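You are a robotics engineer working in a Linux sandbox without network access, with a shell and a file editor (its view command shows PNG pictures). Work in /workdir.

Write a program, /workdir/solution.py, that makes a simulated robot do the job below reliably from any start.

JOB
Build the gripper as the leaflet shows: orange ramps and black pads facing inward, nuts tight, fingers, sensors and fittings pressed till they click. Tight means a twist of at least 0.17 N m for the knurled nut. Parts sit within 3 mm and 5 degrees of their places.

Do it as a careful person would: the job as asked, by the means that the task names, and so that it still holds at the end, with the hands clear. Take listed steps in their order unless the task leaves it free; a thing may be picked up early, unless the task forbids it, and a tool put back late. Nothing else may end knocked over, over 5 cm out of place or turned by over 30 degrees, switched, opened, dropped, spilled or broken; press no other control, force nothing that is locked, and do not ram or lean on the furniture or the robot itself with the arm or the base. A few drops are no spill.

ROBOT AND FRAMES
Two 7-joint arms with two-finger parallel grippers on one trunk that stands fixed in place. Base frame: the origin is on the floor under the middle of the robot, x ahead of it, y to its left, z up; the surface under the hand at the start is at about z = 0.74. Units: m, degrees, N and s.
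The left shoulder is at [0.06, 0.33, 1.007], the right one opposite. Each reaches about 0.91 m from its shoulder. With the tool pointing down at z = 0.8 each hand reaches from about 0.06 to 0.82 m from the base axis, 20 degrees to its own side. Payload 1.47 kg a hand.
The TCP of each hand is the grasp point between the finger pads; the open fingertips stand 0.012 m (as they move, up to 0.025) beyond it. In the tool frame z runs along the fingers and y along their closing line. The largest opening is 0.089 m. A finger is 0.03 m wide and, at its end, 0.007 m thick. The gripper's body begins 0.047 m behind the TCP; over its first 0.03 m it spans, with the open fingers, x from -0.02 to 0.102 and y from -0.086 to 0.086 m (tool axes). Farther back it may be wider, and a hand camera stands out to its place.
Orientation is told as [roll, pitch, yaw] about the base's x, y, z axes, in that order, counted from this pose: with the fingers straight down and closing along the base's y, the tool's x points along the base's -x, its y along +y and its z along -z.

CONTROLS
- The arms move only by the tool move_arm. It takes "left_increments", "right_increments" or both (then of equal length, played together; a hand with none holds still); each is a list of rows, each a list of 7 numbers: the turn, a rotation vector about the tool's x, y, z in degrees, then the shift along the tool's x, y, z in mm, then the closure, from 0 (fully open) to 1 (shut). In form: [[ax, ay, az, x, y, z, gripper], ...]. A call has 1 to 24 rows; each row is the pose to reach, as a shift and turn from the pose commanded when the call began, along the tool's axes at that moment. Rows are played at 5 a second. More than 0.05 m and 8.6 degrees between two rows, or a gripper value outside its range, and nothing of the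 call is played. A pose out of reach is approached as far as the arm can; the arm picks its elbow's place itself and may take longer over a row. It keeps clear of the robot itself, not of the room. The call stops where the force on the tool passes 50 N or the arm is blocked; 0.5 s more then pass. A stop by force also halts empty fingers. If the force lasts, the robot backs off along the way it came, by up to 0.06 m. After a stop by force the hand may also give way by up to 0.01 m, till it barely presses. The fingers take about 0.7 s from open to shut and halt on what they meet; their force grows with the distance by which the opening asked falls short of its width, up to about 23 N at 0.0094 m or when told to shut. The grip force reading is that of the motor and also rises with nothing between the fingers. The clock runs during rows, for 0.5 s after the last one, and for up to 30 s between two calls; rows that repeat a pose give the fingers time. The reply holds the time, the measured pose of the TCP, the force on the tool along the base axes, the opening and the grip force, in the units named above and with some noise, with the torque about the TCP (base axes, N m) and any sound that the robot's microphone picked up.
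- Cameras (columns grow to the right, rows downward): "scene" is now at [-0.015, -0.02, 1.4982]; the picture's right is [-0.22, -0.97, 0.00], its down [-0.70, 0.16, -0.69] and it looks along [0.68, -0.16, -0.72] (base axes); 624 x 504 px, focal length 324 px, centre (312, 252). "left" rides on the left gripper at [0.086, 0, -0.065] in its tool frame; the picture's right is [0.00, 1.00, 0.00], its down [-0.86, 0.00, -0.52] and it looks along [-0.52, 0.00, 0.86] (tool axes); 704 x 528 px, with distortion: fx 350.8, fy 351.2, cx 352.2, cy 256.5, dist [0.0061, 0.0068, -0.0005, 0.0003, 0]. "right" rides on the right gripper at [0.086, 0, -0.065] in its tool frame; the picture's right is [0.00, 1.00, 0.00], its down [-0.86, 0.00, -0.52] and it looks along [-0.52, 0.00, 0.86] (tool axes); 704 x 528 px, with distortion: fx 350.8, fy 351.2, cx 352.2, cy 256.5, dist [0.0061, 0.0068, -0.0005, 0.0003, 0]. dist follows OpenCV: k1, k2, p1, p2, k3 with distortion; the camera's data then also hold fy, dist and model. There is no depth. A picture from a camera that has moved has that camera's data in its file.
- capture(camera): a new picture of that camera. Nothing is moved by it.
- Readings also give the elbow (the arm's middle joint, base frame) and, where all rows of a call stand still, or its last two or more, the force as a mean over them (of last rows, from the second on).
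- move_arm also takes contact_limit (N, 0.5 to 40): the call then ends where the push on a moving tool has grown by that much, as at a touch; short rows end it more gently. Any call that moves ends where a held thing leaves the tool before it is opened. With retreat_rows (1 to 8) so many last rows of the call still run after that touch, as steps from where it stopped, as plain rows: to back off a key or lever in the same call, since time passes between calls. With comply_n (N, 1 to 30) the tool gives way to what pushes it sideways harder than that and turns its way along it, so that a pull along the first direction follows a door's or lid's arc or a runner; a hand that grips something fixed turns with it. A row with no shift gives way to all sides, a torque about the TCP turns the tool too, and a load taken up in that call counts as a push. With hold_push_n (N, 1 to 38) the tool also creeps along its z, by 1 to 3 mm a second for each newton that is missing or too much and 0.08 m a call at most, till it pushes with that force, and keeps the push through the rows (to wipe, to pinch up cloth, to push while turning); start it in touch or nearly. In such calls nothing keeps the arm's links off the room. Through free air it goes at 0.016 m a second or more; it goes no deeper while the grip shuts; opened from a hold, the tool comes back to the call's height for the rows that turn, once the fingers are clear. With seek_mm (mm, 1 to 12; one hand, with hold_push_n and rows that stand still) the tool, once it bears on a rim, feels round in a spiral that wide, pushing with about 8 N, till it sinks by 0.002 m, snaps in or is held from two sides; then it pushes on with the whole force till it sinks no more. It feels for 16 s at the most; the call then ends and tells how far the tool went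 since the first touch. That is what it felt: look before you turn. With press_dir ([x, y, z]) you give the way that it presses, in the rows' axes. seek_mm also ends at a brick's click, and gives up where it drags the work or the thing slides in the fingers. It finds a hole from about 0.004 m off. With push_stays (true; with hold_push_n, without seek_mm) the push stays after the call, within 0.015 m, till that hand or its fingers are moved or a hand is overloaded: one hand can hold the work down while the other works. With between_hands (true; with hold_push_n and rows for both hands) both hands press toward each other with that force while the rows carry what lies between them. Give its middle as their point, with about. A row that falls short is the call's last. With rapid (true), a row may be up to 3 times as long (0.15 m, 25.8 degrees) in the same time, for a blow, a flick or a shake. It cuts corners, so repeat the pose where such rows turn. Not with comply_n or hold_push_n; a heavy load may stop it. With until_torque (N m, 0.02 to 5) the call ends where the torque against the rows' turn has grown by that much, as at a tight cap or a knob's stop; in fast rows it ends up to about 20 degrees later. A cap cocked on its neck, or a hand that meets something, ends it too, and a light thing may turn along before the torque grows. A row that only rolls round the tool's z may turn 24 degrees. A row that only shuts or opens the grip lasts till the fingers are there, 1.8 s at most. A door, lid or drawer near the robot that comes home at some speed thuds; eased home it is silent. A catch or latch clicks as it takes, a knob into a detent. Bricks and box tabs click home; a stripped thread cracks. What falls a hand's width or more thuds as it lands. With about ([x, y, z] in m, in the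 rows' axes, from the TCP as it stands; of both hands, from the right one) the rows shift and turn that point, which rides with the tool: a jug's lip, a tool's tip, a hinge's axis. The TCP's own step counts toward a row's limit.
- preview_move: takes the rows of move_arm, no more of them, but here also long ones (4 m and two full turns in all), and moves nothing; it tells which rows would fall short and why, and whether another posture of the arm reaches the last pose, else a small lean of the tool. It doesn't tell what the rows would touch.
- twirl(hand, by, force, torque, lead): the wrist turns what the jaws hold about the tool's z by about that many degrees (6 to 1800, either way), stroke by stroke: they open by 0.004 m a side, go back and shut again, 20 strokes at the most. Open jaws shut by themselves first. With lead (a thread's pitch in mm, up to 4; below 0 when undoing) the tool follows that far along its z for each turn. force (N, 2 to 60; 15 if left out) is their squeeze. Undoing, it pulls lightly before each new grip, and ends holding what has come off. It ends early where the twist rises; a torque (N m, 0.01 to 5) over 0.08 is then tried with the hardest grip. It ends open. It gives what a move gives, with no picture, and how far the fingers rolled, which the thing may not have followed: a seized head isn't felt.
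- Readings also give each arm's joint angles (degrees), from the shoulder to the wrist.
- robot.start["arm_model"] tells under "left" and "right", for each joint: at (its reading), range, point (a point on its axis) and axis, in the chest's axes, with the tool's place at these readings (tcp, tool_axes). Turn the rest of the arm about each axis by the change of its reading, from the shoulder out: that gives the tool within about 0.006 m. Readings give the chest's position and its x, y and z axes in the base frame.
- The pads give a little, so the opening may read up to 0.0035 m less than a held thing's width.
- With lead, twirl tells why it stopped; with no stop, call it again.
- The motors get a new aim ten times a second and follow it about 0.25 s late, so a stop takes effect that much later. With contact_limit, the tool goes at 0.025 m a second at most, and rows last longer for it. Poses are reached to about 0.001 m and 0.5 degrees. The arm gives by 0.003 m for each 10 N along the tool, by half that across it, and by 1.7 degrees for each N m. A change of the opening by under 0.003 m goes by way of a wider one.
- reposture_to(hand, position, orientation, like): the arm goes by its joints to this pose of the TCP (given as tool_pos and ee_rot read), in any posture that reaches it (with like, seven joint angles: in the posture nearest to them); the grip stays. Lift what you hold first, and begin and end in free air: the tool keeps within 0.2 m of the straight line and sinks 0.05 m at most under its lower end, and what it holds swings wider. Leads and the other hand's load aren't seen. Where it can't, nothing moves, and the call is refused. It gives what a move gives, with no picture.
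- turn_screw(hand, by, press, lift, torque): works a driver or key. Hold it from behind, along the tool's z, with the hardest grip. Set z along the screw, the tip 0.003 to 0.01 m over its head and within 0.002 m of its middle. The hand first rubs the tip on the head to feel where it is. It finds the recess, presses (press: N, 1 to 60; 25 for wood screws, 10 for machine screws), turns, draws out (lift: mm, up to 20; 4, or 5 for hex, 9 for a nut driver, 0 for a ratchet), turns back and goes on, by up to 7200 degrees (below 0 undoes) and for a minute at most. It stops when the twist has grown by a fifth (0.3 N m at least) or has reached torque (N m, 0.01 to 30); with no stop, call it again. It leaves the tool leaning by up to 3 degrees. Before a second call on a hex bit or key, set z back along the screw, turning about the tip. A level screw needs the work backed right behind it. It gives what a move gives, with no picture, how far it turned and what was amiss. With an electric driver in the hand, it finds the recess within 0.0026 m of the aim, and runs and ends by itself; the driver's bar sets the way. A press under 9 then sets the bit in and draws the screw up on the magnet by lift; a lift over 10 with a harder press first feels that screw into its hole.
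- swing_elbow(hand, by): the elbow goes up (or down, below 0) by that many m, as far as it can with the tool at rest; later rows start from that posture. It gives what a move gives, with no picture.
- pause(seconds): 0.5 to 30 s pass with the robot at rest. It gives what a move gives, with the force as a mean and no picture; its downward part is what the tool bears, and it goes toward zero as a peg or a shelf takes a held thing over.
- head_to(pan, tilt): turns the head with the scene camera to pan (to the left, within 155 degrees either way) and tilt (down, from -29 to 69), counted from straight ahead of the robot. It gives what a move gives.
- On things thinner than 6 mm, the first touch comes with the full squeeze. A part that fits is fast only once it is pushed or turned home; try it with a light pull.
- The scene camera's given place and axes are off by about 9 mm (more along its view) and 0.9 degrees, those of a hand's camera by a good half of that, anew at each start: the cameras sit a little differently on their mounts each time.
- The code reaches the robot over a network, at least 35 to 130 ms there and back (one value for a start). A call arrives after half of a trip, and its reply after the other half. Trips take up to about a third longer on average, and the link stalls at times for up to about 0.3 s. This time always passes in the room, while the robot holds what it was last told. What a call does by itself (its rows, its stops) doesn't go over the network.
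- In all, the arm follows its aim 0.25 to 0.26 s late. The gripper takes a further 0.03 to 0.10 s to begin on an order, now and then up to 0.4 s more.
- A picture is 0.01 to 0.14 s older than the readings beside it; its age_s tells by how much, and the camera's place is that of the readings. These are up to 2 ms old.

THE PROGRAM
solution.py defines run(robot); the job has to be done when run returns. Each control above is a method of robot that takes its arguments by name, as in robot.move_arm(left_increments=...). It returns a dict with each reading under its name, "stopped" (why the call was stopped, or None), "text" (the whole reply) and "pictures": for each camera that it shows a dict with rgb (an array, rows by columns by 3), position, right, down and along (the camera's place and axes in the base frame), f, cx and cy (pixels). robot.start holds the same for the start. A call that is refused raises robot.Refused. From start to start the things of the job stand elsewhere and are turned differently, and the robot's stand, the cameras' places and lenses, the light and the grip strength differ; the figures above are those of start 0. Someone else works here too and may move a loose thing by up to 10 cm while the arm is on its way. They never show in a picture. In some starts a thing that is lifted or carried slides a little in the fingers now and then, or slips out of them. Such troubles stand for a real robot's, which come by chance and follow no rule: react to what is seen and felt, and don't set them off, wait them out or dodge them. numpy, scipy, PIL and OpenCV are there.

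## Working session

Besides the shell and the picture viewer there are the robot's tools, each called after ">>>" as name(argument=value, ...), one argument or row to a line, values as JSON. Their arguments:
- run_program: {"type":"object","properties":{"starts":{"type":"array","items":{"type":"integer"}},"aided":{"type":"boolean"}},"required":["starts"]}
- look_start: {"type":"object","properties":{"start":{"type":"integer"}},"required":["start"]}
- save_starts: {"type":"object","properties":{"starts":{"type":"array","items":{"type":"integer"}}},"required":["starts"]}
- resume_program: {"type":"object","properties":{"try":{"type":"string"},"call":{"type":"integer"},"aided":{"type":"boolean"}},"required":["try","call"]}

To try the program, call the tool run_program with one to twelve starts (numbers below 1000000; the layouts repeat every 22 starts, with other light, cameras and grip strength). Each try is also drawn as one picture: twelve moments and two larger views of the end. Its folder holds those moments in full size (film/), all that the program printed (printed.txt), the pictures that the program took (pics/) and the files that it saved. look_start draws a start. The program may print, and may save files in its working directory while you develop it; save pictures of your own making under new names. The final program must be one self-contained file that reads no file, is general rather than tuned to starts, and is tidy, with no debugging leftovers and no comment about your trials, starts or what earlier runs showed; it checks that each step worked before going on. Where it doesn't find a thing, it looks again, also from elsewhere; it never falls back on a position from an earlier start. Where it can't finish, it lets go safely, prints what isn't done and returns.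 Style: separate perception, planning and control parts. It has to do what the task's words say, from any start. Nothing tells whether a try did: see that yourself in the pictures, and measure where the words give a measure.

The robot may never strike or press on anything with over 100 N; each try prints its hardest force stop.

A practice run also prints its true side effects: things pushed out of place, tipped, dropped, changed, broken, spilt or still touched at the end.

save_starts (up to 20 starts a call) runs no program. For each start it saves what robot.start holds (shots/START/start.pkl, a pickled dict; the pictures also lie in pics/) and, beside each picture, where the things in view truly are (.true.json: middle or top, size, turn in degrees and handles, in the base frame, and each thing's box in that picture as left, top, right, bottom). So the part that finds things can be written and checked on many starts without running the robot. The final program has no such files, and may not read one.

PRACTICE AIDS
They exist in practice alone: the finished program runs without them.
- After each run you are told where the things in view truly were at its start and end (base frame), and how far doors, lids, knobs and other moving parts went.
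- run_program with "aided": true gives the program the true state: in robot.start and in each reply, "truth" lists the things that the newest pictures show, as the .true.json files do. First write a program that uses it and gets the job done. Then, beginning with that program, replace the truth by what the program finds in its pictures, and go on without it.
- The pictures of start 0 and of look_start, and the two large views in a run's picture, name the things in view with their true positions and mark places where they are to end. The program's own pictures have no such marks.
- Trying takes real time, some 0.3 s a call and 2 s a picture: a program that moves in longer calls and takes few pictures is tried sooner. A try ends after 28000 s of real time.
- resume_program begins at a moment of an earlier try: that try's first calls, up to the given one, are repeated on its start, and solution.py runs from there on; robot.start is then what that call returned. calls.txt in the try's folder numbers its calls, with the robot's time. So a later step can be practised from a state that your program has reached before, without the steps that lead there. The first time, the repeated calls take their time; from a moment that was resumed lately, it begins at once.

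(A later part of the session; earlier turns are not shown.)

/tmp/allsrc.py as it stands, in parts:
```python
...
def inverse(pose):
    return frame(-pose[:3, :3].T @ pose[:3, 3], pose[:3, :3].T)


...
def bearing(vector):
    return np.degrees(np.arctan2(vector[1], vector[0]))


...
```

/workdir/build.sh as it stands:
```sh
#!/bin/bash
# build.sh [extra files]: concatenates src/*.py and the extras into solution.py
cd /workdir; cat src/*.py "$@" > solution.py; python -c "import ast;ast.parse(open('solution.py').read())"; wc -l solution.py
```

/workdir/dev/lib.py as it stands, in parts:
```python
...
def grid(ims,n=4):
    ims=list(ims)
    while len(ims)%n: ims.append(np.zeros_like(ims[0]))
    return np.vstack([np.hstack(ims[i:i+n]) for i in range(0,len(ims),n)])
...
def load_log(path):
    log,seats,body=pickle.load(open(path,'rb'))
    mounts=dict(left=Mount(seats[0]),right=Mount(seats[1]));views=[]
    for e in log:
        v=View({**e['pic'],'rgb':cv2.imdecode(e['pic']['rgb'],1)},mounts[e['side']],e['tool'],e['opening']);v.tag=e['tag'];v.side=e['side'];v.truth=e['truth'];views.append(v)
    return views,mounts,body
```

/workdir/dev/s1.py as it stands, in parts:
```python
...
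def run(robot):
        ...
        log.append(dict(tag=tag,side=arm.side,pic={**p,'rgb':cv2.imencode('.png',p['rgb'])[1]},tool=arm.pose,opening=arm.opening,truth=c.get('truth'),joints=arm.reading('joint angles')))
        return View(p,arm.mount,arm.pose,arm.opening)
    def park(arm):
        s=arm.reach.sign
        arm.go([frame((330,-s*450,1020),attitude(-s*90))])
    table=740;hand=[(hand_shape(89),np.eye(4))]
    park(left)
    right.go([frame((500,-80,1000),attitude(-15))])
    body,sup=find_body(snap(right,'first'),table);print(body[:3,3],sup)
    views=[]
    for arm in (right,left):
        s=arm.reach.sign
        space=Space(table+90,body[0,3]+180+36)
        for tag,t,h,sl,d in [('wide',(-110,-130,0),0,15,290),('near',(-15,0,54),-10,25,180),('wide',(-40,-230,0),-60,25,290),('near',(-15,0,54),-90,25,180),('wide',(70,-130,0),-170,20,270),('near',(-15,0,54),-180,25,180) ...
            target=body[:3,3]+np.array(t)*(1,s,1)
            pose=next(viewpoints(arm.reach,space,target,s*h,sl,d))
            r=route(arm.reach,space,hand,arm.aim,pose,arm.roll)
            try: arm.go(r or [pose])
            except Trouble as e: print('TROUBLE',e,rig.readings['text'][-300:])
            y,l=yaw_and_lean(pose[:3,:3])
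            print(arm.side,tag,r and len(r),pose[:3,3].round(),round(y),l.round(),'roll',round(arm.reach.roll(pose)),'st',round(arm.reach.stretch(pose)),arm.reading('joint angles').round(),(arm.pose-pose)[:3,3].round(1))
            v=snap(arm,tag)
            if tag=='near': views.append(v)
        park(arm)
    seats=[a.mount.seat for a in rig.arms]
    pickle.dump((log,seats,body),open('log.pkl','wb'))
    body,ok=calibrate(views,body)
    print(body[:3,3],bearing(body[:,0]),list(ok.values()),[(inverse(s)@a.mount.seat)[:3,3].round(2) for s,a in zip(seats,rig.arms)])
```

```bash
cd /workdir; grep -n -A4 "jaw seen" runs/011_start7/printed.txt | head -12 | cut -c1-150; python - <<'E'
exec(open('/workdir/dev/lib.py').read())
views,mounts,body=load_log('runs/011_start7/log.pkl')
print([v.tag for v in views])
cv2.imwrite('v/a.png',grid([v.rgb[::-1,::-1,::-1][20:380,150:550] for v in views],4))
E
python - <<'E'
import pickle,json,numpy as np
B=pickle.load(open('/workdir/dev/bodies0.pkl','rb'))
short={'brass piston':'P','guide bar':'BAR','sliding jaw':'J','spacer bush':'B','gripper finger':'F','knurled nut':'N','jaw sensor':'S','blue air fitting':'b','red air fitting':'r'}
out={}
for s in range(22):
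    th={}
    for c in ['scene','left','right']:
        for t in json.load(open(f'/workdir/shots/{s}/pics/000_{c}.true.json'))['things']:
            if t['name'] in short: th[(t['name'],tuple(t['centre']))]=t
    b=np.round((B[s][:2,3]-(630,10))/50)*50+(630,10)
    if s==17:b=np.array([680,10.])
    out[s]=(b,list(th.values()))
    print(s,b.astype(int),len(th),' '.join(f"{short[k[0]]}({k[1][0]*1000-b[0]:.0f},{k[1][1]*1000-b[1]:.0f})"+(f"t{t['tilt']}" if t['tilt'] else '') for k,t in sorted(th.items())))
pickle.dump(out,open('/workdir/dev/layouts.pkl','wb'))
E
```

```text
17:jaw seen [-0.06 -0.79  0.13] 0.62 roll -51.4
18- at grasp err [-0.12 -0.1   0.12] [ 0.26 -0.11 -0.23]
19- shut: t=64.2 p=[685.4   8.3 782.6] F=[ 0.6 -0.1  0.6] M=[0.01 0.07 0.02] w=12.1 g=24.6 stop= 
20- held [-0.11 -0.19 42.6 ]
21- lifted: t=65.6 p=[685.4   8.1 842.7] F=[ 0.1 -0.2 -1.4] M=[-0.03 -0.02  0.02] w=12.1 g=24.7 stop= 
--
24:jaw seen [ 0.74 -0.22 -0.47] 0.81 roll 40.4
25- at grasp err [-1.34 -0.88 -0.88] [-0.1   0.2  -0.13]
26- shut: t=87.8 p=[419.4 -41.  781.6] F=[-0.1 -0.1 -0.7] M=[ 0.    0.02 -0.02] w=0.0 g=20.7 stop= 
27- held [ 1.47 -0.87 41.59]
28- lifted: t=89.3 p=[419.6 -40.5 841. ] F=[-0.3 -0.8 -0.3] M=[-0.05 -0.01 -0.02] w=0.0 g=19.7 stop= 
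--
['hover piston', 'hover piston', 'held piston', 'hover jaw', 'hover jaw', 'held jaw', 'hover jaw', 'held jaw', 'hover bush', 'held bush']
0 [630 -90] 14 b(-5,227) P(-82,139) F(-107,-76) F(145,108) BAR(-177,16)t28 S(-37,-80)t4 S(152,10) N(-78,6) N(111,-140) r(122,-66) J(-144,205) J(-29,-142) B(-27,115) B(74,-292)
1 [680  10] 14 b(-176,136) P(-64,72) F(-6,-149) F(138,-20) BAR(-157,-21) S(-175,93) S(-93,-22) N(-30,232) N(152,-196) r(-96,22) J(-118,-167) J(74,115) B(-126,172) B(30,129)
2 [630 -90] 14 b(-40,201) P(66,-43) F(-86,-196) F(189,225) BAR(-143,26) S(-75,-95) S(21,-191) N(-179,-185) N(-154,213) r(52,170) J(51,-296) J(67,45) B(-16,119) B(144,121)
3 [630  10] 14 b(-171,216) P(-166,95) F(-42,-227) F(76,74) BAR(-104,-7) S(-35,136) S(99,18) N(-19,-103) N(93,-79) r(-39,-189) J(-120,157) J(40,-112) B(69,-188) B(101,-24)
4 [630 -40] 14 b(18,-124) P(-58,136) F(-72,232) F(143,-220) BAR(-146,-41) S(-98,-15) S(80,44) N(-134,-242) N(127,192) r(-41,-157) J(-64,-112) J(132,-12) B(-59,-248) B(48,138)
5 [630 -40] 14 b(80,-12) P(-134,149) F(-218,-2) F(36,122) BAR(-142,-23) S(-42,-211) S(89,-75) N(-134,102) N(-40,-269) r(32,-166) J(124,-252) J(126,71) B(37,182) B(93,-143)
6 [630  10] 14 b(40,-123) P(60,191) F(-101,35) F(-41,-108) BAR(-150,0) S(7,177) S(87,111) N(-34,106) N(148,-301) r(54,-181) J(-95,126) J(-77,-257) B(19,-175) B(85,-48)
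7 [ 630 -140] 14 b(-122,178) P(-154,225) F(112,-192) F(120,18) BAR(-152,12) S(-83,28) S(59,-162) N(-168,164) N(71,-1) r(-129,-115) J(-104,-217) J(53,148) B(-80,-84) B(48,90)
8 [630 -90] 14 b(-3,134) P(-159,122) F(-88,169) F(62,12) BAR(-141,-9) S(68,118) S(100,-90) N(53,-120) N(94,194) r(29,-179) J(-147,-156) J(-59,125) B(-34,-189) B(90,58)
9 [630 -40] 14 b(32,228) P(-107,-224) F(-45,140) F(102,-21) BAR(-146,9) S(-91,90) S(60,-49) N(-130,159) N(30,-128) r(-41,-94) J(-196,164) J(-32,-252) B(40,-308) B(77,115)
10 [630 -90] 14 b(-106,221) P(36,113) F(-89,-42) F(81,-141) BAR(-157,22) S(4,221) S(133,76) N(-76,138) N(116,-85) r(89,-261) J(-95,51) J(130,-18) B(-69,195) B(65,-100)
11 [630  10] 14 b(-8,236) P(-143,234) F(-88,-86) F(-68,181) BAR(-150,0) S(72,47) S(80,150) N(-20,117) N(19,-104) r(-154,-165) J(0,-160) J(70,-32) B(-78,-187) B(106,-75)
12 [630  60] 14 b(142,59) P(3,-123) F(-9,139) F(94,121) BAR(-152,-16) S(-75,26) S(104,-106) N(-199,141) N(85,8) r(-54,-125) J(-145,125) J(-108,-165) B(40,121) B(78,212)
13 [630 -40] 14 b(-193,114) P(129,23) F(-75,-90) F(23,121) BAR(-155,-18) S(-80,217) S(8,-297) N(-87,71) N(38,-79) r(-98,-213) J(-82,-35) J(74,26) B(-37,101) B(86,176)
14 [680  10] 14 b(151,50) P(38,-133) F(-74,-151) F(-70,227) BAR(-176,-23)t29 S(59,96) S(88,62) N(-135,-231) N(-22,263) r(-105,21) J(-11,112) J(61,154) B(-82,-55) B(4,-193)
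15 [630 -90] 14 b(-95,219) P(6,128) F(-73,120) F(-3,-306) BAR(-146,10) S(-201,-42) S(-148,-151) N(-140,205) N(78,-301) r(33,-198) J(-88,32) J(126,-46) B(-14,-153) B(64,-58)
16 [630 -90] 14 b(213,205) P(23,124) F(-80,59) F(112,-114) BAR(-176,19)t30 S(23,171) S(142,-167) N(-107,-319) N(73,246) r(-15,-127) J(-157,150) J(-30,185) B(77,173) B(79,106)
17 [680  10] 14 b(-34,154) P(-87,226) F(-168,230) F(129,2) BAR(-154,-82)t33 S(7,145) S(39,88) N(79,-47) N(123,195) r(35,-331) J(51,175) J(96,-177) B(-57,-118) B(-19,-162)
18 [630  10] 14 b(-57,239) P(-19,99) F(-137,162) F(-65,-199) BAR(-150,-9) S(-154,-200) S(-8,-96) N(-36,171) N(84,60) r(94,-119) J(-57,-108) J(112,159) B(-26,-258) B(86,-48)
19 [630 -40] 13 b(-92,217) P(117,220) F(66,260) F(143,31) BAR(-152,-14) S(-17,-219) S(49,111) N(-165,214) N(-33,-161) r(66,-132) J(7,127) J(137,-170) B(-39,190)
20 [630  10] 14 b(151,-81) P(31,222) F(-60,-101) F(-41,158) BAR(-143,43)t6 S(-115,-169) S(69,-94) N(-88,110) N(-46,-148) r(49,86) J(-16,-302) J(93,212) B(-154,-76) B(-68,-219)
21 [630 -40] 14 b(-127,261) P(-1,105) F(-176,94) F(63,-87) BAR(-152,-26) S(-69,-240) S(44,119) N(25,-220) N(109,185) r(139,66) J(-94,-48) J(52,201) B(-97,205) B(105,-72)
```

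View /workdir/v/a.png

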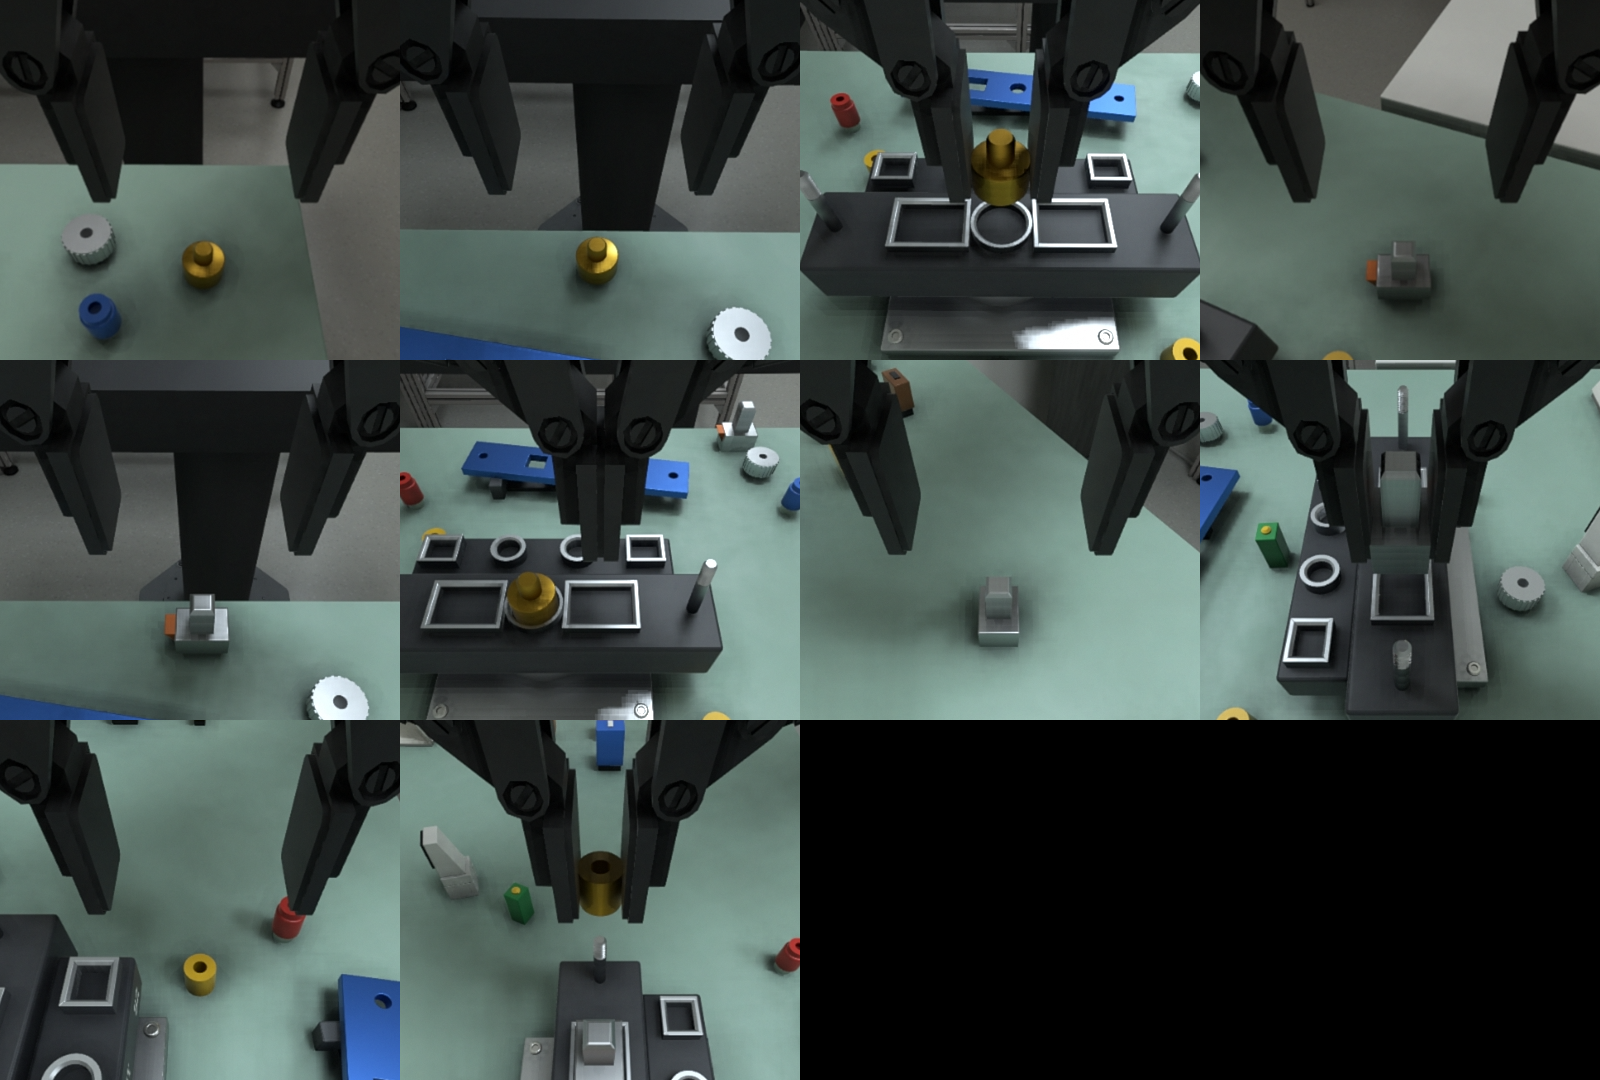

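```bash
cd /workdir; python - <<'E'
s=open('dev/s1.py').read()
s=s.replace("('near',(-15,0,54),-10,25,180)","('near',(-15,0,54),-10,40,190)").replace("('near',(-15,0,54),-90,25,180)","('near',(-15,0,54),-90,5,180)").replace("('near',(-15,0,54),-180,25,180),('near',(-15,0,54),-270,25,180)","('near',(-15,0,54),-180,35,180),('near',(-15,0,54),-270,5,180)")
s=s.replace("            print(arm.side,tag,r","            if r is None: print(arm.side,tag,r").replace("if tag=='near': views.append(v)","views.append(v)").replace(";print(body[:3,3],sup)","")
s=s.replace("print(body[:3,3],bearing(body[:,0]),list(ok.values()),[(inverse(s)@a.mount.seat)[:3,3].round(2) for s,a in zip(seats,rig.arms)])","print(body[:3,3].round(2),round(bearing(body[:,0]),2),list(ok.values()))")
open('dev/s1.py','w').write(s)
E
./build.sh dev/s1.py
```

```text
876 solution.py
```

>>> run_program(
  starts=[110,111,112,113,123,124,126,127,130,131],
  aided=true,
)

```text
start 110: the program ran to its end; ended at 64 s after 39 calls; force stops 0; side effects: none; picture: runs/012_start110/film.png
truly, at the start (base frame, m): brass piston middle [0.548, 0.049, 0.752], turned -148.0 degrees; guide bar middle [0.453, -0.074, 0.751], turned -90.0 degrees; sliding jaw middle [0.486, 0.116, 0.758], turned -133.0 degrees; spacer bush middle [0.603, 0.025, 0.748], turned 13.0 degrees; sliding jaw middle [0.601, -0.232, 0.758], turned 130.0 degrees; spacer bush middle [0.704, -0.382, 0.748], turned -87.0 degrees; gripper finger middle [0.775, 0.018, 0.766], turned 63.0 degrees; knurled nut middle [0.552, -0.084, 0.748], turned 143.0 degrees; jaw sensor middle [0.593, -0.17, 0.754], turned -106.0 degrees; blue air fitting middle [0.625, 0.138, 0.753], turned -151.0 degrees; gripper finger middle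 [0.523, -0.165, 0.766], turned 53.0 degrees; knurled nut middle [0.741, -0.229, 0.748], turned -28.0 degrees; jaw sensor middle [0.782, -0.08, 0.754], turned -82.0 degrees; red air fitting middle [0.752, -0.156, 0.753], turned -125.0 degrees
truly, at the end (base frame, m): brass piston middle [0.548, 0.049, 0.752], turned -148.0 degrees; guide bar middle [0.453, -0.074, 0.751], turned -90.0 degrees; sliding jaw middle [0.486, 0.116, 0.758], turned -133.0 degrees; spacer bush middle [0.603, 0.025, 0.748], turned 13.0 degrees; sliding jaw middle [0.601, -0.232, 0.758], turned 130.0 degrees; spacer bush middle [0.704, -0.382, 0.748], turned -87.0 degrees; gripper finger middle [0.775, 0.018, 0.766], turned 63.0 degrees; knurled nut middle [0.552, -0.084, 0.748], turned 143.0 degrees; blue air fitting middle [0.625, 0.138, 0.753], turned -151.0 degrees; gripper finger middle [0.523, -0.165, 0.766], turned 53.0 degrees; knurled nut middle [0.741, -0.229, 0.748], turned -28.0 degrees; jaw sensor middle [0.782, -0.08, 0.754], turned -82.0 degrees; red air fitting middle [0.752, -0.156, 0.753], turned -125.0 degrees; brown fuse plug middle [0.485, -0.52, 0.753], turned -90.0 degrees; yellow fuse plug middle [0.55, -0.46, 0.753], turned -90.0 degrees; red fuse plug middle [0.55, -0.52, 0.753], turned -90.0 degrees
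[630.02 -89.94 740.  ] 0.03 [7, 8]

start 111: the program ran to its end; ended at 66 s after 39 calls; force stops 0; side effects: none; picture: runs/012_start111/film.png
truly, at the start (base frame, m): brass piston middle [0.616, 0.082, 0.752], turned 30.0 degrees; guide bar middle [0.523, -0.011, 0.757], turned -90.0 degrees; sliding jaw middle [0.754, 0.125, 0.758], turned -105.0 degrees; spacer bush middle [0.554, 0.182, 0.748], turned -11.0 degrees; sliding jaw middle [0.562, -0.157, 0.758], turned -142.0 degrees; spacer bush middle [0.71, 0.139, 0.748], turned -170.0 degrees; gripper finger middle [0.818, -0.01, 0.766], turned 168.0 degrees; knurled nut middle [0.65, 0.242, 0.748], turned -133.0 degrees; jaw sensor middle [0.505, 0.103, 0.754], turned -64.0 degrees; blue air fitting middle [0.504, 0.146, 0.753], turned -148.0 degrees; gripper finger middle [0.674, -0.139, 0.766], turned -87.0 degrees; knurled nut middle [0.832, -0.186, 0.748], turned -30.0 degrees; jaw sensor middle [0.587, -0.012, 0.754], turned -36.0 degrees; red air fitting middle [0.584, 0.032, 0.753], turned -178.0 degrees; yellow fuse plug middle [0.6, -0.36, 0.753], turned -90.0 degrees; brown fuse plug middle [0.535, -0.42, 0.753], turned -90.0 degrees
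truly, at the end (base frame, m): brass piston middle [0.616, 0.082, 0.752], turned 30.0 degrees; guide bar middle [0.523, -0.011, 0.757], turned -90.0 degrees; sliding jaw middle [0.754, 0.125, 0.758], turned -105.0 degrees; spacer bush middle [0.554, 0.182, 0.748], turned -11.0 degrees; sliding jaw middle [0.562, -0.157, 0.758], turned -142.0 degrees; spacer bush middle [0.71, 0.139, 0.748], turned -170.0 degrees; gripper finger middle [0.818, -0.01, 0.766], turned 168.0 degrees; knurled nut middle [0.65, 0.242, 0.748], turned -133.0 degrees; jaw sensor middle [0.505, 0.103, 0.754], turned -64.0 degrees; blue air fitting middle [0.504, 0.146, 0.753], turned -148.0 degrees; gripper finger middle [0.674, -0.139, 0.766], turned -87.0 degrees; knurled nut middle [0.832, -0.186, 0.748], turned -30.0 degrees; jaw sensor middle [0.587, -0.012, 0.754], turned -36.0 degrees; red air fitting middle [0.584, 0.032, 0.753], turned -178.0 degrees; brown fuse plug middle [0.535, -0.42, 0.753], turned -90.0 degrees; retaining bar middle [0.535, -0.61, 0.761], turned -90.0 degrees
[679.96   9.75 739.61] -0.05 [8, 7]

start 112: the program ran to its end; ended at 63 s after 39 calls; force stops 0; side effects: none; picture: runs/012_start112/film.png
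truly, at the start (base frame, m): brass piston middle [0.696, -0.133, 0.752], turned -156.0 degrees; guide bar middle [0.487, -0.064, 0.757], turned -99.0 degrees; sliding jaw middle [0.697, -0.045, 0.758], turned -163.0 degrees; spacer bush middle [0.614, 0.029, 0.748], turned 122.0 degrees; sliding jaw middle [0.681, -0.386, 0.758], turned 28.0 degrees; spacer bush middle [0.774, 0.031, 0.748], turned -25.0 degrees; gripper finger middle [0.819, 0.135, 0.766], turned 48.0 degrees; knurled nut middle [0.476, 0.123, 0.748], turned -34.0 degrees; jaw sensor middle [0.651, -0.281, 0.754], turned 136.0 degrees; blue air fitting middle [0.59, 0.111, 0.753], turned 8.0 degrees; gripper finger middle [0.544, -0.286, 0.766], turned 40.0 degrees; knurled nut middle [0.451, -0.275, 0.748], turned -80.0 degrees; jaw sensor middle [0.555, -0.185, 0.754], turned 73.0 degrees; red air fitting middle [0.682, 0.08, 0.753], turned -84.0 degrees
truly, at the end (base frame, m): brass piston middle [0.696, -0.133, 0.752], turned -156.0 degrees; guide bar middle [0.487, -0.064, 0.757], turned -99.0 degrees; sliding jaw middle [0.697, -0.045, 0.758], turned -163.0 degrees; spacer bush middle [0.614, 0.029, 0.748], turned 122.0 degrees; sliding jaw middle [0.681, -0.386, 0.758], turned 28.0 degrees; spacer bush middle [0.774, 0.031, 0.748], turned -25.0 degrees; gripper finger middle [0.819, 0.135, 0.766], turned 48.0 degrees; knurled nut middle [0.476, 0.123, 0.748], turned -34.0 degrees; jaw sensor middle [0.651, -0.281, 0.754], turned 136.0 degrees; blue air fitting middle [0.59, 0.111, 0.753], turned 8.0 degrees; gripper finger middle [0.544, -0.286, 0.766], turned 40.0 degrees; knurled nut middle [0.451, -0.275, 0.748], turned -80.0 degrees; jaw sensor middle [0.555, -0.185, 0.754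], turned 73.0 degrees; red air fitting middle [0.682, 0.08, 0.753], turned -84.0 degrees; brown fuse plug middle [0.485, -0.52, 0.753], turned -90.0 degrees; yellow fuse plug middle [0.55, -0.46, 0.753], turned -90.0 degrees
[629.88 -90.25 739.89] -0.04 [7, 8]

start 113: the program ran to its end; ended at 61 s after 39 calls; force stops 0; side effects: none; picture: runs/012_start113/film.png
truly, at the start (base frame, m): brass piston middle [0.464, 0.105, 0.752], turned -66.0 degrees; guide bar middle [0.526, 0.003, 0.743], turned -88.0 degrees; sliding jaw middle [0.51, 0.167, 0.758], turned -103.0 degrees; spacer bush middle [0.699, -0.178, 0.748], turned 8.0 degrees; sliding jaw middle [0.67, -0.102, 0.758], turned -127.0 degrees; spacer bush middle [0.731, -0.014, 0.748], turned 63.0 degrees; gripper finger middle [0.706, 0.084, 0.766], turned -48.0 degrees; knurled nut middle [0.611, -0.093, 0.748], turned 171.0 degrees; jaw sensor middle [0.595, 0.146, 0.754], turned 132.0 degrees; blue air fitting middle [0.459, 0.226, 0.753], turned -165.0 degrees; gripper finger middle [0.588, -0.217, 0.766], turned -1.0 degrees; knurled nut middle [0.723, -0.069, 0.748], turned 64.0 degrees; jaw sensor middle [0.729, 0.028, 0.754], turned 122.0 degrees; red air fitting middle [0.591, -0.179, 0.753], turned 53.0 degrees
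truly, at the end (base frame, m): brass piston middle [0.464, 0.105, 0.752], turned -66.0 degrees; guide bar middle [0.526, 0.003, 0.743], turned -88.0 degrees; sliding jaw middle [0.51, 0.167, 0.758], turned -103.0 degrees; spacer bush middle [0.699, -0.178, 0.748], turned 8.0 degrees; sliding jaw middle [0.67, -0.102, 0.758], turned -127.0 degrees; spacer bush middle [0.731, -0.014, 0.748], turned 63.0 degrees; gripper finger middle [0.706, 0.084, 0.766], turned -48.0 degrees; knurled nut middle [0.611, -0.093, 0.748], turned 171.0 degrees; jaw sensor middle [0.595, 0.146, 0.754], turned 132.0 degrees; blue air fitting middle [0.459, 0.226, 0.753], turned -165.0 degrees; gripper finger middle [0.588, -0.217, 0.766], turned -1.0 degrees; knurled nut middle [0.723, -0.069, 0.748], turned 64.0 degrees; jaw sensor middle [0.729, 0.028, 0.754], turned 122.0 degrees; red air fitting middle [0.591, -0.179, 0.753], turned 53.0 degrees; brown fuse plug middle [0.485, -0.42, 0.753], turned -90.0 degrees; retaining bar middle [0.485, -0.61, 0.761], turned -90.0 degrees
TROUBLE the left hand was held up: out of reach 
right_joint angles: [126.2, 40.4, -157.4, 139.9, 14.7, 78.5, -128.8]
right_elbow: [-0.0163, -0.193, 1.2617]
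left joints allow a turn about the tool's z of: [220.0, -120.0]
chest position: [-0.0, 0.0, 1.0069]
chest axes: [[1.0, 0.0, 0.0], [0.0, 1.0, 0.0], [0.0, 0.0, 1.0]]
head pan, tilt: [0.4, 51.0]
TROUBLE the left hand was held up: out of reach 
right_joint angles: [126.2, 40.4, -157.4, 139.9, 14.7, 78.6, -128.8]
right_elbow: [-0.0163, -0.193, 1.2617]
left joints allow a turn about the tool's z of: [220.0, -120.0]
chest position: [-0.0, 0.0, 1.0069]
chest axes: [[1.0, 0.0, 0.0], [0.0, 1.0, 0.0], [0.0, 0.0, 1.0]]
head pan, tilt: [0.4, 51.0]
[629.95   9.73 740.04] -0.05 [8, 8]

start 123: the program ran to its end; ended at 63 s after 39 calls; force stops 0; side effects: none; picture: runs/012_start123/film.png
truly, at the start (base frame, m): brass piston middle [0.759, -0.017, 0.752], turned 91.0 degrees; guide bar middle [0.475, -0.058, 0.757], turned -91.0 degrees; sliding jaw middle [0.548, -0.075, 0.758], turned -129.0 degrees; spacer bush middle [0.716, 0.136, 0.748], turned -77.0 degrees; sliding jaw middle [0.704, -0.014, 0.758], turned 171.0 degrees; spacer bush middle [0.593, 0.061, 0.748], turned -72.0 degrees; gripper finger middle [0.653, 0.081, 0.766], turned -105.0 degrees; knurled nut middle [0.543, 0.031, 0.748], turned -148.0 degrees; jaw sensor middle [0.55, 0.177, 0.754], turned 30.0 degrees; blue air fitting middle [0.437, 0.074, 0.753], turned -39.0 degrees; gripper finger middle [0.555, -0.13, 0.766], turned 142.0 degrees; knurled nut middle [0.668, -0.119, 0.748], turned -60.0 degrees; jaw sensor middle [0.638, -0.337, 0.754], turned -176.0 degrees; red air fitting middle [0.532, -0.253, 0.753], turned 156.0 degrees; yellow fuse plug middle [0.55, -0.41, 0.753], turned -90.0 degrees; brown fuse plug middle [0.485, -0.47, 0.753], turned -90.0 degrees
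truly, at the end (base frame, m): brass piston middle [0.759, -0.017, 0.752], turned 91.0 degrees; guide bar middle [0.475, -0.058, 0.757], turned -91.0 degrees; sliding jaw middle [0.548, -0.075, 0.758], turned -129.0 degrees; spacer bush middle [0.716, 0.136, 0.748], turned -77.0 degrees; sliding jaw middle [0.704, -0.014, 0.758], turned 171.0 degrees; spacer bush middle [0.593, 0.061, 0.748], turned -72.0 degrees; gripper finger middle [0.653, 0.081, 0.766], turned -105.0 degrees; knurled nut middle [0.543, 0.031, 0.748], turned -148.0 degrees; jaw sensor middle [0.55, 0.177, 0.754], turned 30.0 degrees; blue air fitting middle [0.437, 0.074, 0.753], turned -39.0 degrees; gripper finger middle [0.555, -0.13, 0.766], turned 142.0 degrees; knurled nut middle [0.668, -0.119, 0.748], turned -60.0 degrees; jaw sensor middle [0.638, -0.337, 0.754], turned -176.0 degrees; red air fitting middle [0.532, -0.253, 0.753], turned 156.0 degrees; brown fuse plug middle [0.485, -0.47, 0.753], turned -90.0 degrees; red fuse plug middle [0.55, -0.47, 0.753], turned -90.0 degrees
[629.94 -40.25 739.73] -0.01 [8, 7]

start 124: the program ran to its end; ended at 62 s after 39 calls; force stops 0; side effects: none; picture: runs/012_start124/film.png
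truly, at the start (base frame, m): brass piston middle [0.718, -0.123, 0.752], turned 82.0 degrees; guide bar middle [0.504, -0.013, 0.751], turned -90.0 degrees; sliding jaw middle [0.741, 0.164, 0.758], turned -73.0 degrees; spacer bush middle [0.684, -0.183, 0.748], turned -113.0 degrees; sliding jaw middle [0.669, 0.122, 0.758], turned 154.0 degrees; spacer bush middle [0.598, -0.045, 0.748], turned -39.0 degrees; gripper finger middle [0.61, 0.237, 0.766], turned -151.0 degrees; knurled nut middle [0.658, 0.273, 0.748], turned 59.0 degrees; jaw sensor middle [0.739, 0.106, 0.754], turned 15.0 degrees; blue air fitting middle [0.831, 0.06, 0.753], turned 125.0 degrees; gripper finger middle [0.606, -0.141, 0.766], turned -86.0 degrees; knurled nut middle [0.545, -0.221, 0.748], turned -42.0 degrees; jaw sensor middle [0.768, 0.072, 0.754], turned 97.0 degrees; red air fitting middle [0.575, 0.031, 0.753], turned -54.0 degrees
truly, at the end (base frame, m): brass piston middle [0.718, -0.123, 0.752], turned 82.0 degrees; guide bar middle [0.504, -0.013, 0.751], turned -90.0 degrees; sliding jaw middle [0.741, 0.164, 0.758], turned -73.0 degrees; spacer bush middle [0.684, -0.183, 0.748], turned -113.0 degrees; sliding jaw middle [0.669, 0.122, 0.758], turned 154.0 degrees; spacer bush middle [0.598, -0.045, 0.748], turned -39.0 degrees; gripper finger middle [0.61, 0.237, 0.766], turned -151.0 degrees; knurled nut middle [0.658, 0.273, 0.748], turned 59.0 degrees; jaw sensor middle [0.739, 0.106, 0.754], turned 15.0 degrees; blue air fitting middle [0.831, 0.06, 0.753], turned 125.0 degrees; gripper finger middle [0.606, -0.141, 0.766], turned -86.0 degrees; knurled nut middle [0.545, -0.221, 0.748], turned -42.0 degrees; jaw sensor middle [0.768, 0.072, 0.754],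 turned 97.0 degrees; red air fitting middle [0.575, 0.031, 0.753], turned -54.0 degrees; brown fuse plug middle [0.535, -0.42, 0.753], turned -90.0 degrees; retaining bar middle [0.535, -0.61, 0.761], turned -90.0 degrees
[679.94  10.12 740.2 ] -179.95 [6, 6]

start 126: the program ran to its end; ended at 65 s after 39 calls; force stops 0; side effects: none; picture: runs/012_start126/film.png
truly, at the start (base frame, m): brass piston middle [0.653, 0.034, 0.752], turned -22.0 degrees; guide bar middle [0.454, -0.071, 0.752], turned -92.0 degrees; sliding jaw middle [0.6, 0.095, 0.758], turned 175.0 degrees; spacer bush middle [0.709, 0.016, 0.748], turned 8.0 degrees; sliding jaw middle [0.473, 0.06, 0.758], turned 179.0 degrees; spacer bush middle [0.707, 0.083, 0.748], turned 52.0 degrees; gripper finger middle [0.742, -0.204, 0.766], turned -107.0 degrees; knurled nut middle [0.703, 0.156, 0.748], turned 161.0 degrees; jaw sensor middle [0.653, 0.081, 0.754], turned 107.0 degrees; blue air fitting middle [0.843, 0.115, 0.753], turned 62.0 degrees; gripper finger middle [0.55, -0.031, 0.766], turned -140.0 degrees; knurled nut middle [0.523, -0.409, 0.748], turned -65.0 degrees; jaw sensor middle [0.772, -0.257, 0.754], turned 66.0 degrees; red air fitting middle [0.615, -0.217, 0.753], turned 119.0 degrees; yellow fuse plug middle [0.55, -0.46, 0.753], turned -90.0 degrees; blue relay middle [0.62, -0.46, 0.76], turned -90.0 degrees
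truly, at the end (base frame, m): brass piston middle [0.653, 0.034, 0.752], turned -22.0 degrees; guide bar middle [0.454, -0.071, 0.752], turned -92.0 degrees; sliding jaw middle [0.6, 0.095, 0.758], turned 175.0 degrees; spacer bush middle [0.709, 0.016, 0.748], turned 8.0 degrees; sliding jaw middle [0.473, 0.06, 0.758], turned 179.0 degrees; spacer bush middle [0.707, 0.083, 0.748], turned 52.0 degrees; gripper finger middle [0.742, -0.204, 0.766], turned -107.0 degrees; knurled nut middle [0.703, 0.156, 0.748], turned 161.0 degrees; jaw sensor middle [0.653, 0.081, 0.754], turned 107.0 degrees; blue air fitting middle [0.843, 0.115, 0.753], turned 62.0 degrees; gripper finger middle [0.55, -0.031, 0.766], turned -140.0 degrees; knurled nut middle [0.523, -0.409, 0.748], turned -65.0 degrees; jaw sensor middle [0.772, -0.257, 0.754], turned 66.0 degrees; brown fuse plug middle [0.485, -0.52, 0.753], turned -90.0 degrees; yellow fuse plug middle [0.55, -0.46, 0.753], turned -90.0 degrees; red fuse plug middle [0.55, -0.52, 0.753], turned -90.0 degrees
[629.93 -90.21 739.91] -0.01 [8, 7]

start 127: the program ran to its end; ended at 63 s after 39 calls; force stops 0; side effects: none; picture: runs/012_start127/film.png
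truly, at the start (base frame, m): brass piston middle [0.593, 0.236, 0.752], turned -42.0 degrees; guide bar middle [0.526, -0.072, 0.752], turned -67.0 degrees; sliding jaw middle [0.731, 0.185, 0.758], turned -85.0 degrees; spacer bush middle [0.623, -0.108, 0.748], turned 38.0 degrees; sliding jaw middle [0.776, -0.167, 0.758], turned -23.0 degrees; spacer bush middle [0.661, -0.152, 0.748], turned -139.0 degrees; gripper finger middle [0.512, 0.24, 0.766], turned -112.0 degrees; knurled nut middle [0.803, 0.205, 0.748], turned 72.0 degrees; jaw sensor middle [0.719, 0.098, 0.754], turned -131.0 degrees; blue air fitting middle [0.646, 0.164, 0.753], turned 63.0 degrees; gripper finger middle [0.809, 0.012, 0.766], turned 110.0 degrees; knurled nut middle [0.759, -0.037, 0.748], turned 136.0 degrees; jaw sensor middle [0.687, 0.155, 0.754], turned -33.0 degrees; red air fitting middle [0.715, -0.321, 0.753], turned -100.0 degrees
truly, at the end (base frame, m): brass piston middle [0.593, 0.236, 0.752], turned -42.0 degrees; guide bar middle [0.526, -0.072, 0.752], turned -67.0 degrees; sliding jaw middle [0.731, 0.185, 0.758], turned -85.0 degrees; spacer bush middle [0.623, -0.108, 0.748], turned 38.0 degrees; sliding jaw middle [0.776, -0.167, 0.758], turned -23.0 degrees; spacer bush middle [0.661, -0.152, 0.748], turned -139.0 degrees; gripper finger middle [0.512, 0.24, 0.766], turned -112.0 degrees; knurled nut middle [0.803, 0.205, 0.748], turned 72.0 degrees; jaw sensor middle [0.719, 0.098, 0.754], turned -131.0 degrees; blue air fitting middle [0.646, 0.164, 0.753], turned 63.0 degrees; gripper finger middle [0.809, 0.012, 0.766], turned 110.0 degrees; knurled nut middle [0.759, -0.037, 0.748], turned 136.0 degrees; jaw sensor middle [0.687, 0.155, 0.754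], turned -33.0 degrees; red air fitting middle [0.715, -0.321, 0.753], turned -100.0 degrees; brown fuse plug middle [0.535, -0.42, 0.753], turned -90.0 degrees; retaining bar middle [0.535, -0.61, 0.761], turned -90.0 degrees
TROUBLE the left hand was held up: out of reach ht_joint angles: [52.0, -66.1, -46.0, 136.2, -41.9, 98.7, -68.3]
right_elbow: [-0.0655, -0.5543, 1.1581]
left joints allow a turn about the tool's z of: [220.0, -120.0]
chest position: [-0.0001, -0.0, 1.007]
chest axes: [[1.0, 0.0, 0.0], [0.0, 1.0, 0.0], [0.0, 0.0, 1.0]]
head pan, tilt: [-4.9, 50.5]
TROUBLE the left hand was held up: out of reach ht_joint angles: [52.0, -66.1, -46.0, 136.2, -41.9, 98.6, -68.3]
right_elbow: [-0.0655, -0.5543, 1.1581]
left joints allow a turn about the tool's z of: [220.0, -120.0]
chest position: [-0.0001, -0.0, 1.007]
chest axes: [[1.0, 0.0, 0.0], [0.0, 1.0, 0.0], [0.0, 0.0, 1.0]]
head pan, tilt: [-4.9, 50.5]
[679.98  10.03 740.48] 0.05 [8, 7]

start 130: the program ran to its end; ended at 62 s after 39 calls; force stops 0; side effects: none; picture: runs/012_start130/film.png
truly, at the start (base frame, m): brass piston middle [0.661, 0.232, 0.752], turned -36.0 degrees; guide bar middle [0.487, 0.052, 0.757], turned -93.0 degrees; sliding jaw middle [0.723, 0.222, 0.758], turned -171.0 degrees; spacer bush middle [0.476, -0.066, 0.748], turned -1.0 degrees; sliding jaw middle [0.614, -0.293, 0.758], turned 75.0 degrees; spacer bush middle [0.562, -0.21, 0.748], turned 6.0 degrees; gripper finger middle [0.589, 0.168, 0.766], turned 72.0 degrees; knurled nut middle [0.542, 0.12, 0.748], turned -79.0 degrees; jaw sensor middle [0.699, -0.084, 0.754], turned -142.0 degrees; blue air fitting middle [0.781, -0.071, 0.753], turned 17.0 degrees; gripper finger middle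 [0.57, -0.091, 0.766], turned -156.0 degrees; knurled nut middle [0.584, -0.139, 0.748], turned -145.0 degrees; jaw sensor middle [0.515, -0.159, 0.754], turned 11.0 degrees; red air fitting middle [0.679, 0.096, 0.753], turned 34.0 degrees; yellow fuse plug middle [0.55, -0.36, 0.753], turned -90.0 degrees; blue relay middle [0.62, -0.36, 0.76], turned -90.0 degrees
truly, at the end (base frame, m): brass piston middle [0.661, 0.232, 0.752], turned -36.0 degrees; guide bar middle [0.487, 0.052, 0.757], turned -93.0 degrees; sliding jaw middle [0.723, 0.222, 0.758], turned -171.0 degrees; spacer bush middle [0.476, -0.066, 0.748], turned -1.0 degrees; sliding jaw middle [0.614, -0.293, 0.758], turned 75.0 degrees; spacer bush middle [0.562, -0.21, 0.748], turned 6.0 degrees; gripper finger middle [0.589, 0.168, 0.766], turned 72.0 degrees; knurled nut middle [0.542, 0.12, 0.748], turned -79.0 degrees; jaw sensor middle [0.699, -0.084, 0.754], turned -142.0 degrees; blue air fitting middle [0.781, -0.071, 0.753], turned 17.0 degrees; gripper finger middle [0.57, -0.091, 0.766], turned -156.0 degrees; knurled nut middle [0.584, -0.139, 0.748], turned -145.0 degrees; jaw sensor middle [0.515, -0.159, 0.754], turned 11.0 degrees; red air fitting middle [0.679, 0.096, 0.753], turned 34.0 degrees; brown fuse plug middle [0.485, -0.42, 0.753], turned -90.0 degrees; retaining bar middle [0.485, -0.61, 0.761], turned -90.0 degrees
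TROUBLE the left hand was held up: out of reach t_joint angles: [56.4, -70.1, -46.7, 135.6, -44.4, 101.9, -65.0]
right_elbow: [-0.0555, -0.5699, 1.1422]
left joints allow a turn about the tool's z of: [220.0, -120.0]
chest position: [-0.0, 0.0002, 1.0069]
chest axes: [[1.0, 0.0, 0.0], [0.0, 1.0, 0.0], [0.0, 0.0, 1.0]]
head pan, tilt: [-1.9, 50.7]
TROUBLE the left hand was held up: out of reach t_joint angles: [56.4, -70.1, -46.7, 135.6, -44.4, 101.9, -65.0]
right_elbow: [-0.0555, -0.5699, 1.1422]
left joints allow a turn about the tool's z of: [230.0, -120.0]
chest position: [-0.0, 0.0002, 1.0069]
chest axes: [[1.0, 0.0, 0.0], [0.0, 1.0, 0.0], [0.0, 0.0, 1.0]]
head pan, tilt: [-1.9, 50.7]
[630.03   9.83 739.75] -0.03 [7, 7]

start 131: the program ran to its end; ended at 63 s after 39 calls; force stops 0; side effects: none; picture: runs/012_start131/film.png
truly, at the start (base frame, m): brass piston middle [0.629, 0.065, 0.752], turned -173.0 degrees; guide bar middle [0.478, -0.066, 0.757], turned -88.0 degrees; sliding jaw middle [0.682, 0.161, 0.758], turned -89.0 degrees; spacer bush middle [0.533, 0.165, 0.748], turned 7.0 degrees; sliding jaw middle [0.536, -0.088, 0.758], turned -24.0 degrees; spacer bush middle [0.735, -0.112, 0.748], turned 136.0 degrees; gripper finger middle [0.454, 0.054, 0.766], turned 100.0 degrees; knurled nut middle [0.739, 0.145, 0.748], turned 71.0 degrees; jaw sensor middle [0.674, 0.079, 0.754], turned -127.0 degrees; blue air fitting middle [0.503, 0.221, 0.753], turned -24.0 degrees; gripper finger middle [0.693, -0.127, 0.766], turned -95.0 degrees; knurled nut middle [0.655, -0.26, 0.748], turned 56.0 degrees; jaw sensor middle [0.561, -0.28, 0.754], turned 107.0 degrees; red air fitting middle [0.769, 0.026, 0.753], turned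 40.0 degrees; yellow fuse plug middle [0.55, -0.41, 0.753], turned -90.0 degrees; brown fuse plug middle [0.485, -0.47, 0.753], turned -90.0 degrees
truly, at the end (base frame, m): brass piston middle [0.629, 0.065, 0.752], turned -173.0 degrees; guide bar middle [0.478, -0.066, 0.757], turned -88.0 degrees; sliding jaw middle [0.682, 0.161, 0.758], turned -89.0 degrees; spacer bush middle [0.533, 0.165, 0.748], turned 7.0 degrees; sliding jaw middle [0.536, -0.088, 0.758], turned -24.0 degrees; spacer bush middle [0.735, -0.112, 0.748], turned 136.0 degrees; gripper finger middle [0.454, 0.054, 0.766], turned 100.0 degrees; knurled nut middle [0.739, 0.145, 0.748], turned 71.0 degrees; jaw sensor middle [0.674, 0.079, 0.754], turned -127.0 degrees; blue air fitting middle [0.503, 0.221, 0.753], turned -24.0 degrees; gripper finger middle [0.693, -0.127, 0.766], turned -95.0 degrees; knurled nut middle [0.655, -0.26, 0.748], turned 56.0 degrees; jaw sensor middle [0.561, -0.28, 0.754], turned 107.0 degrees; red air fitting middle [0.769, 0.026, 0.753], turned 40.0 degrees; brown fuse plug middle [0.485, -0.47, 0.753], turned -90.0 degrees; red fuse plug middle [0.55, -0.47, 0.753], turned -90.0 degrees
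[630.02 -40.2  739.71] -0.01 [7, 7]
```

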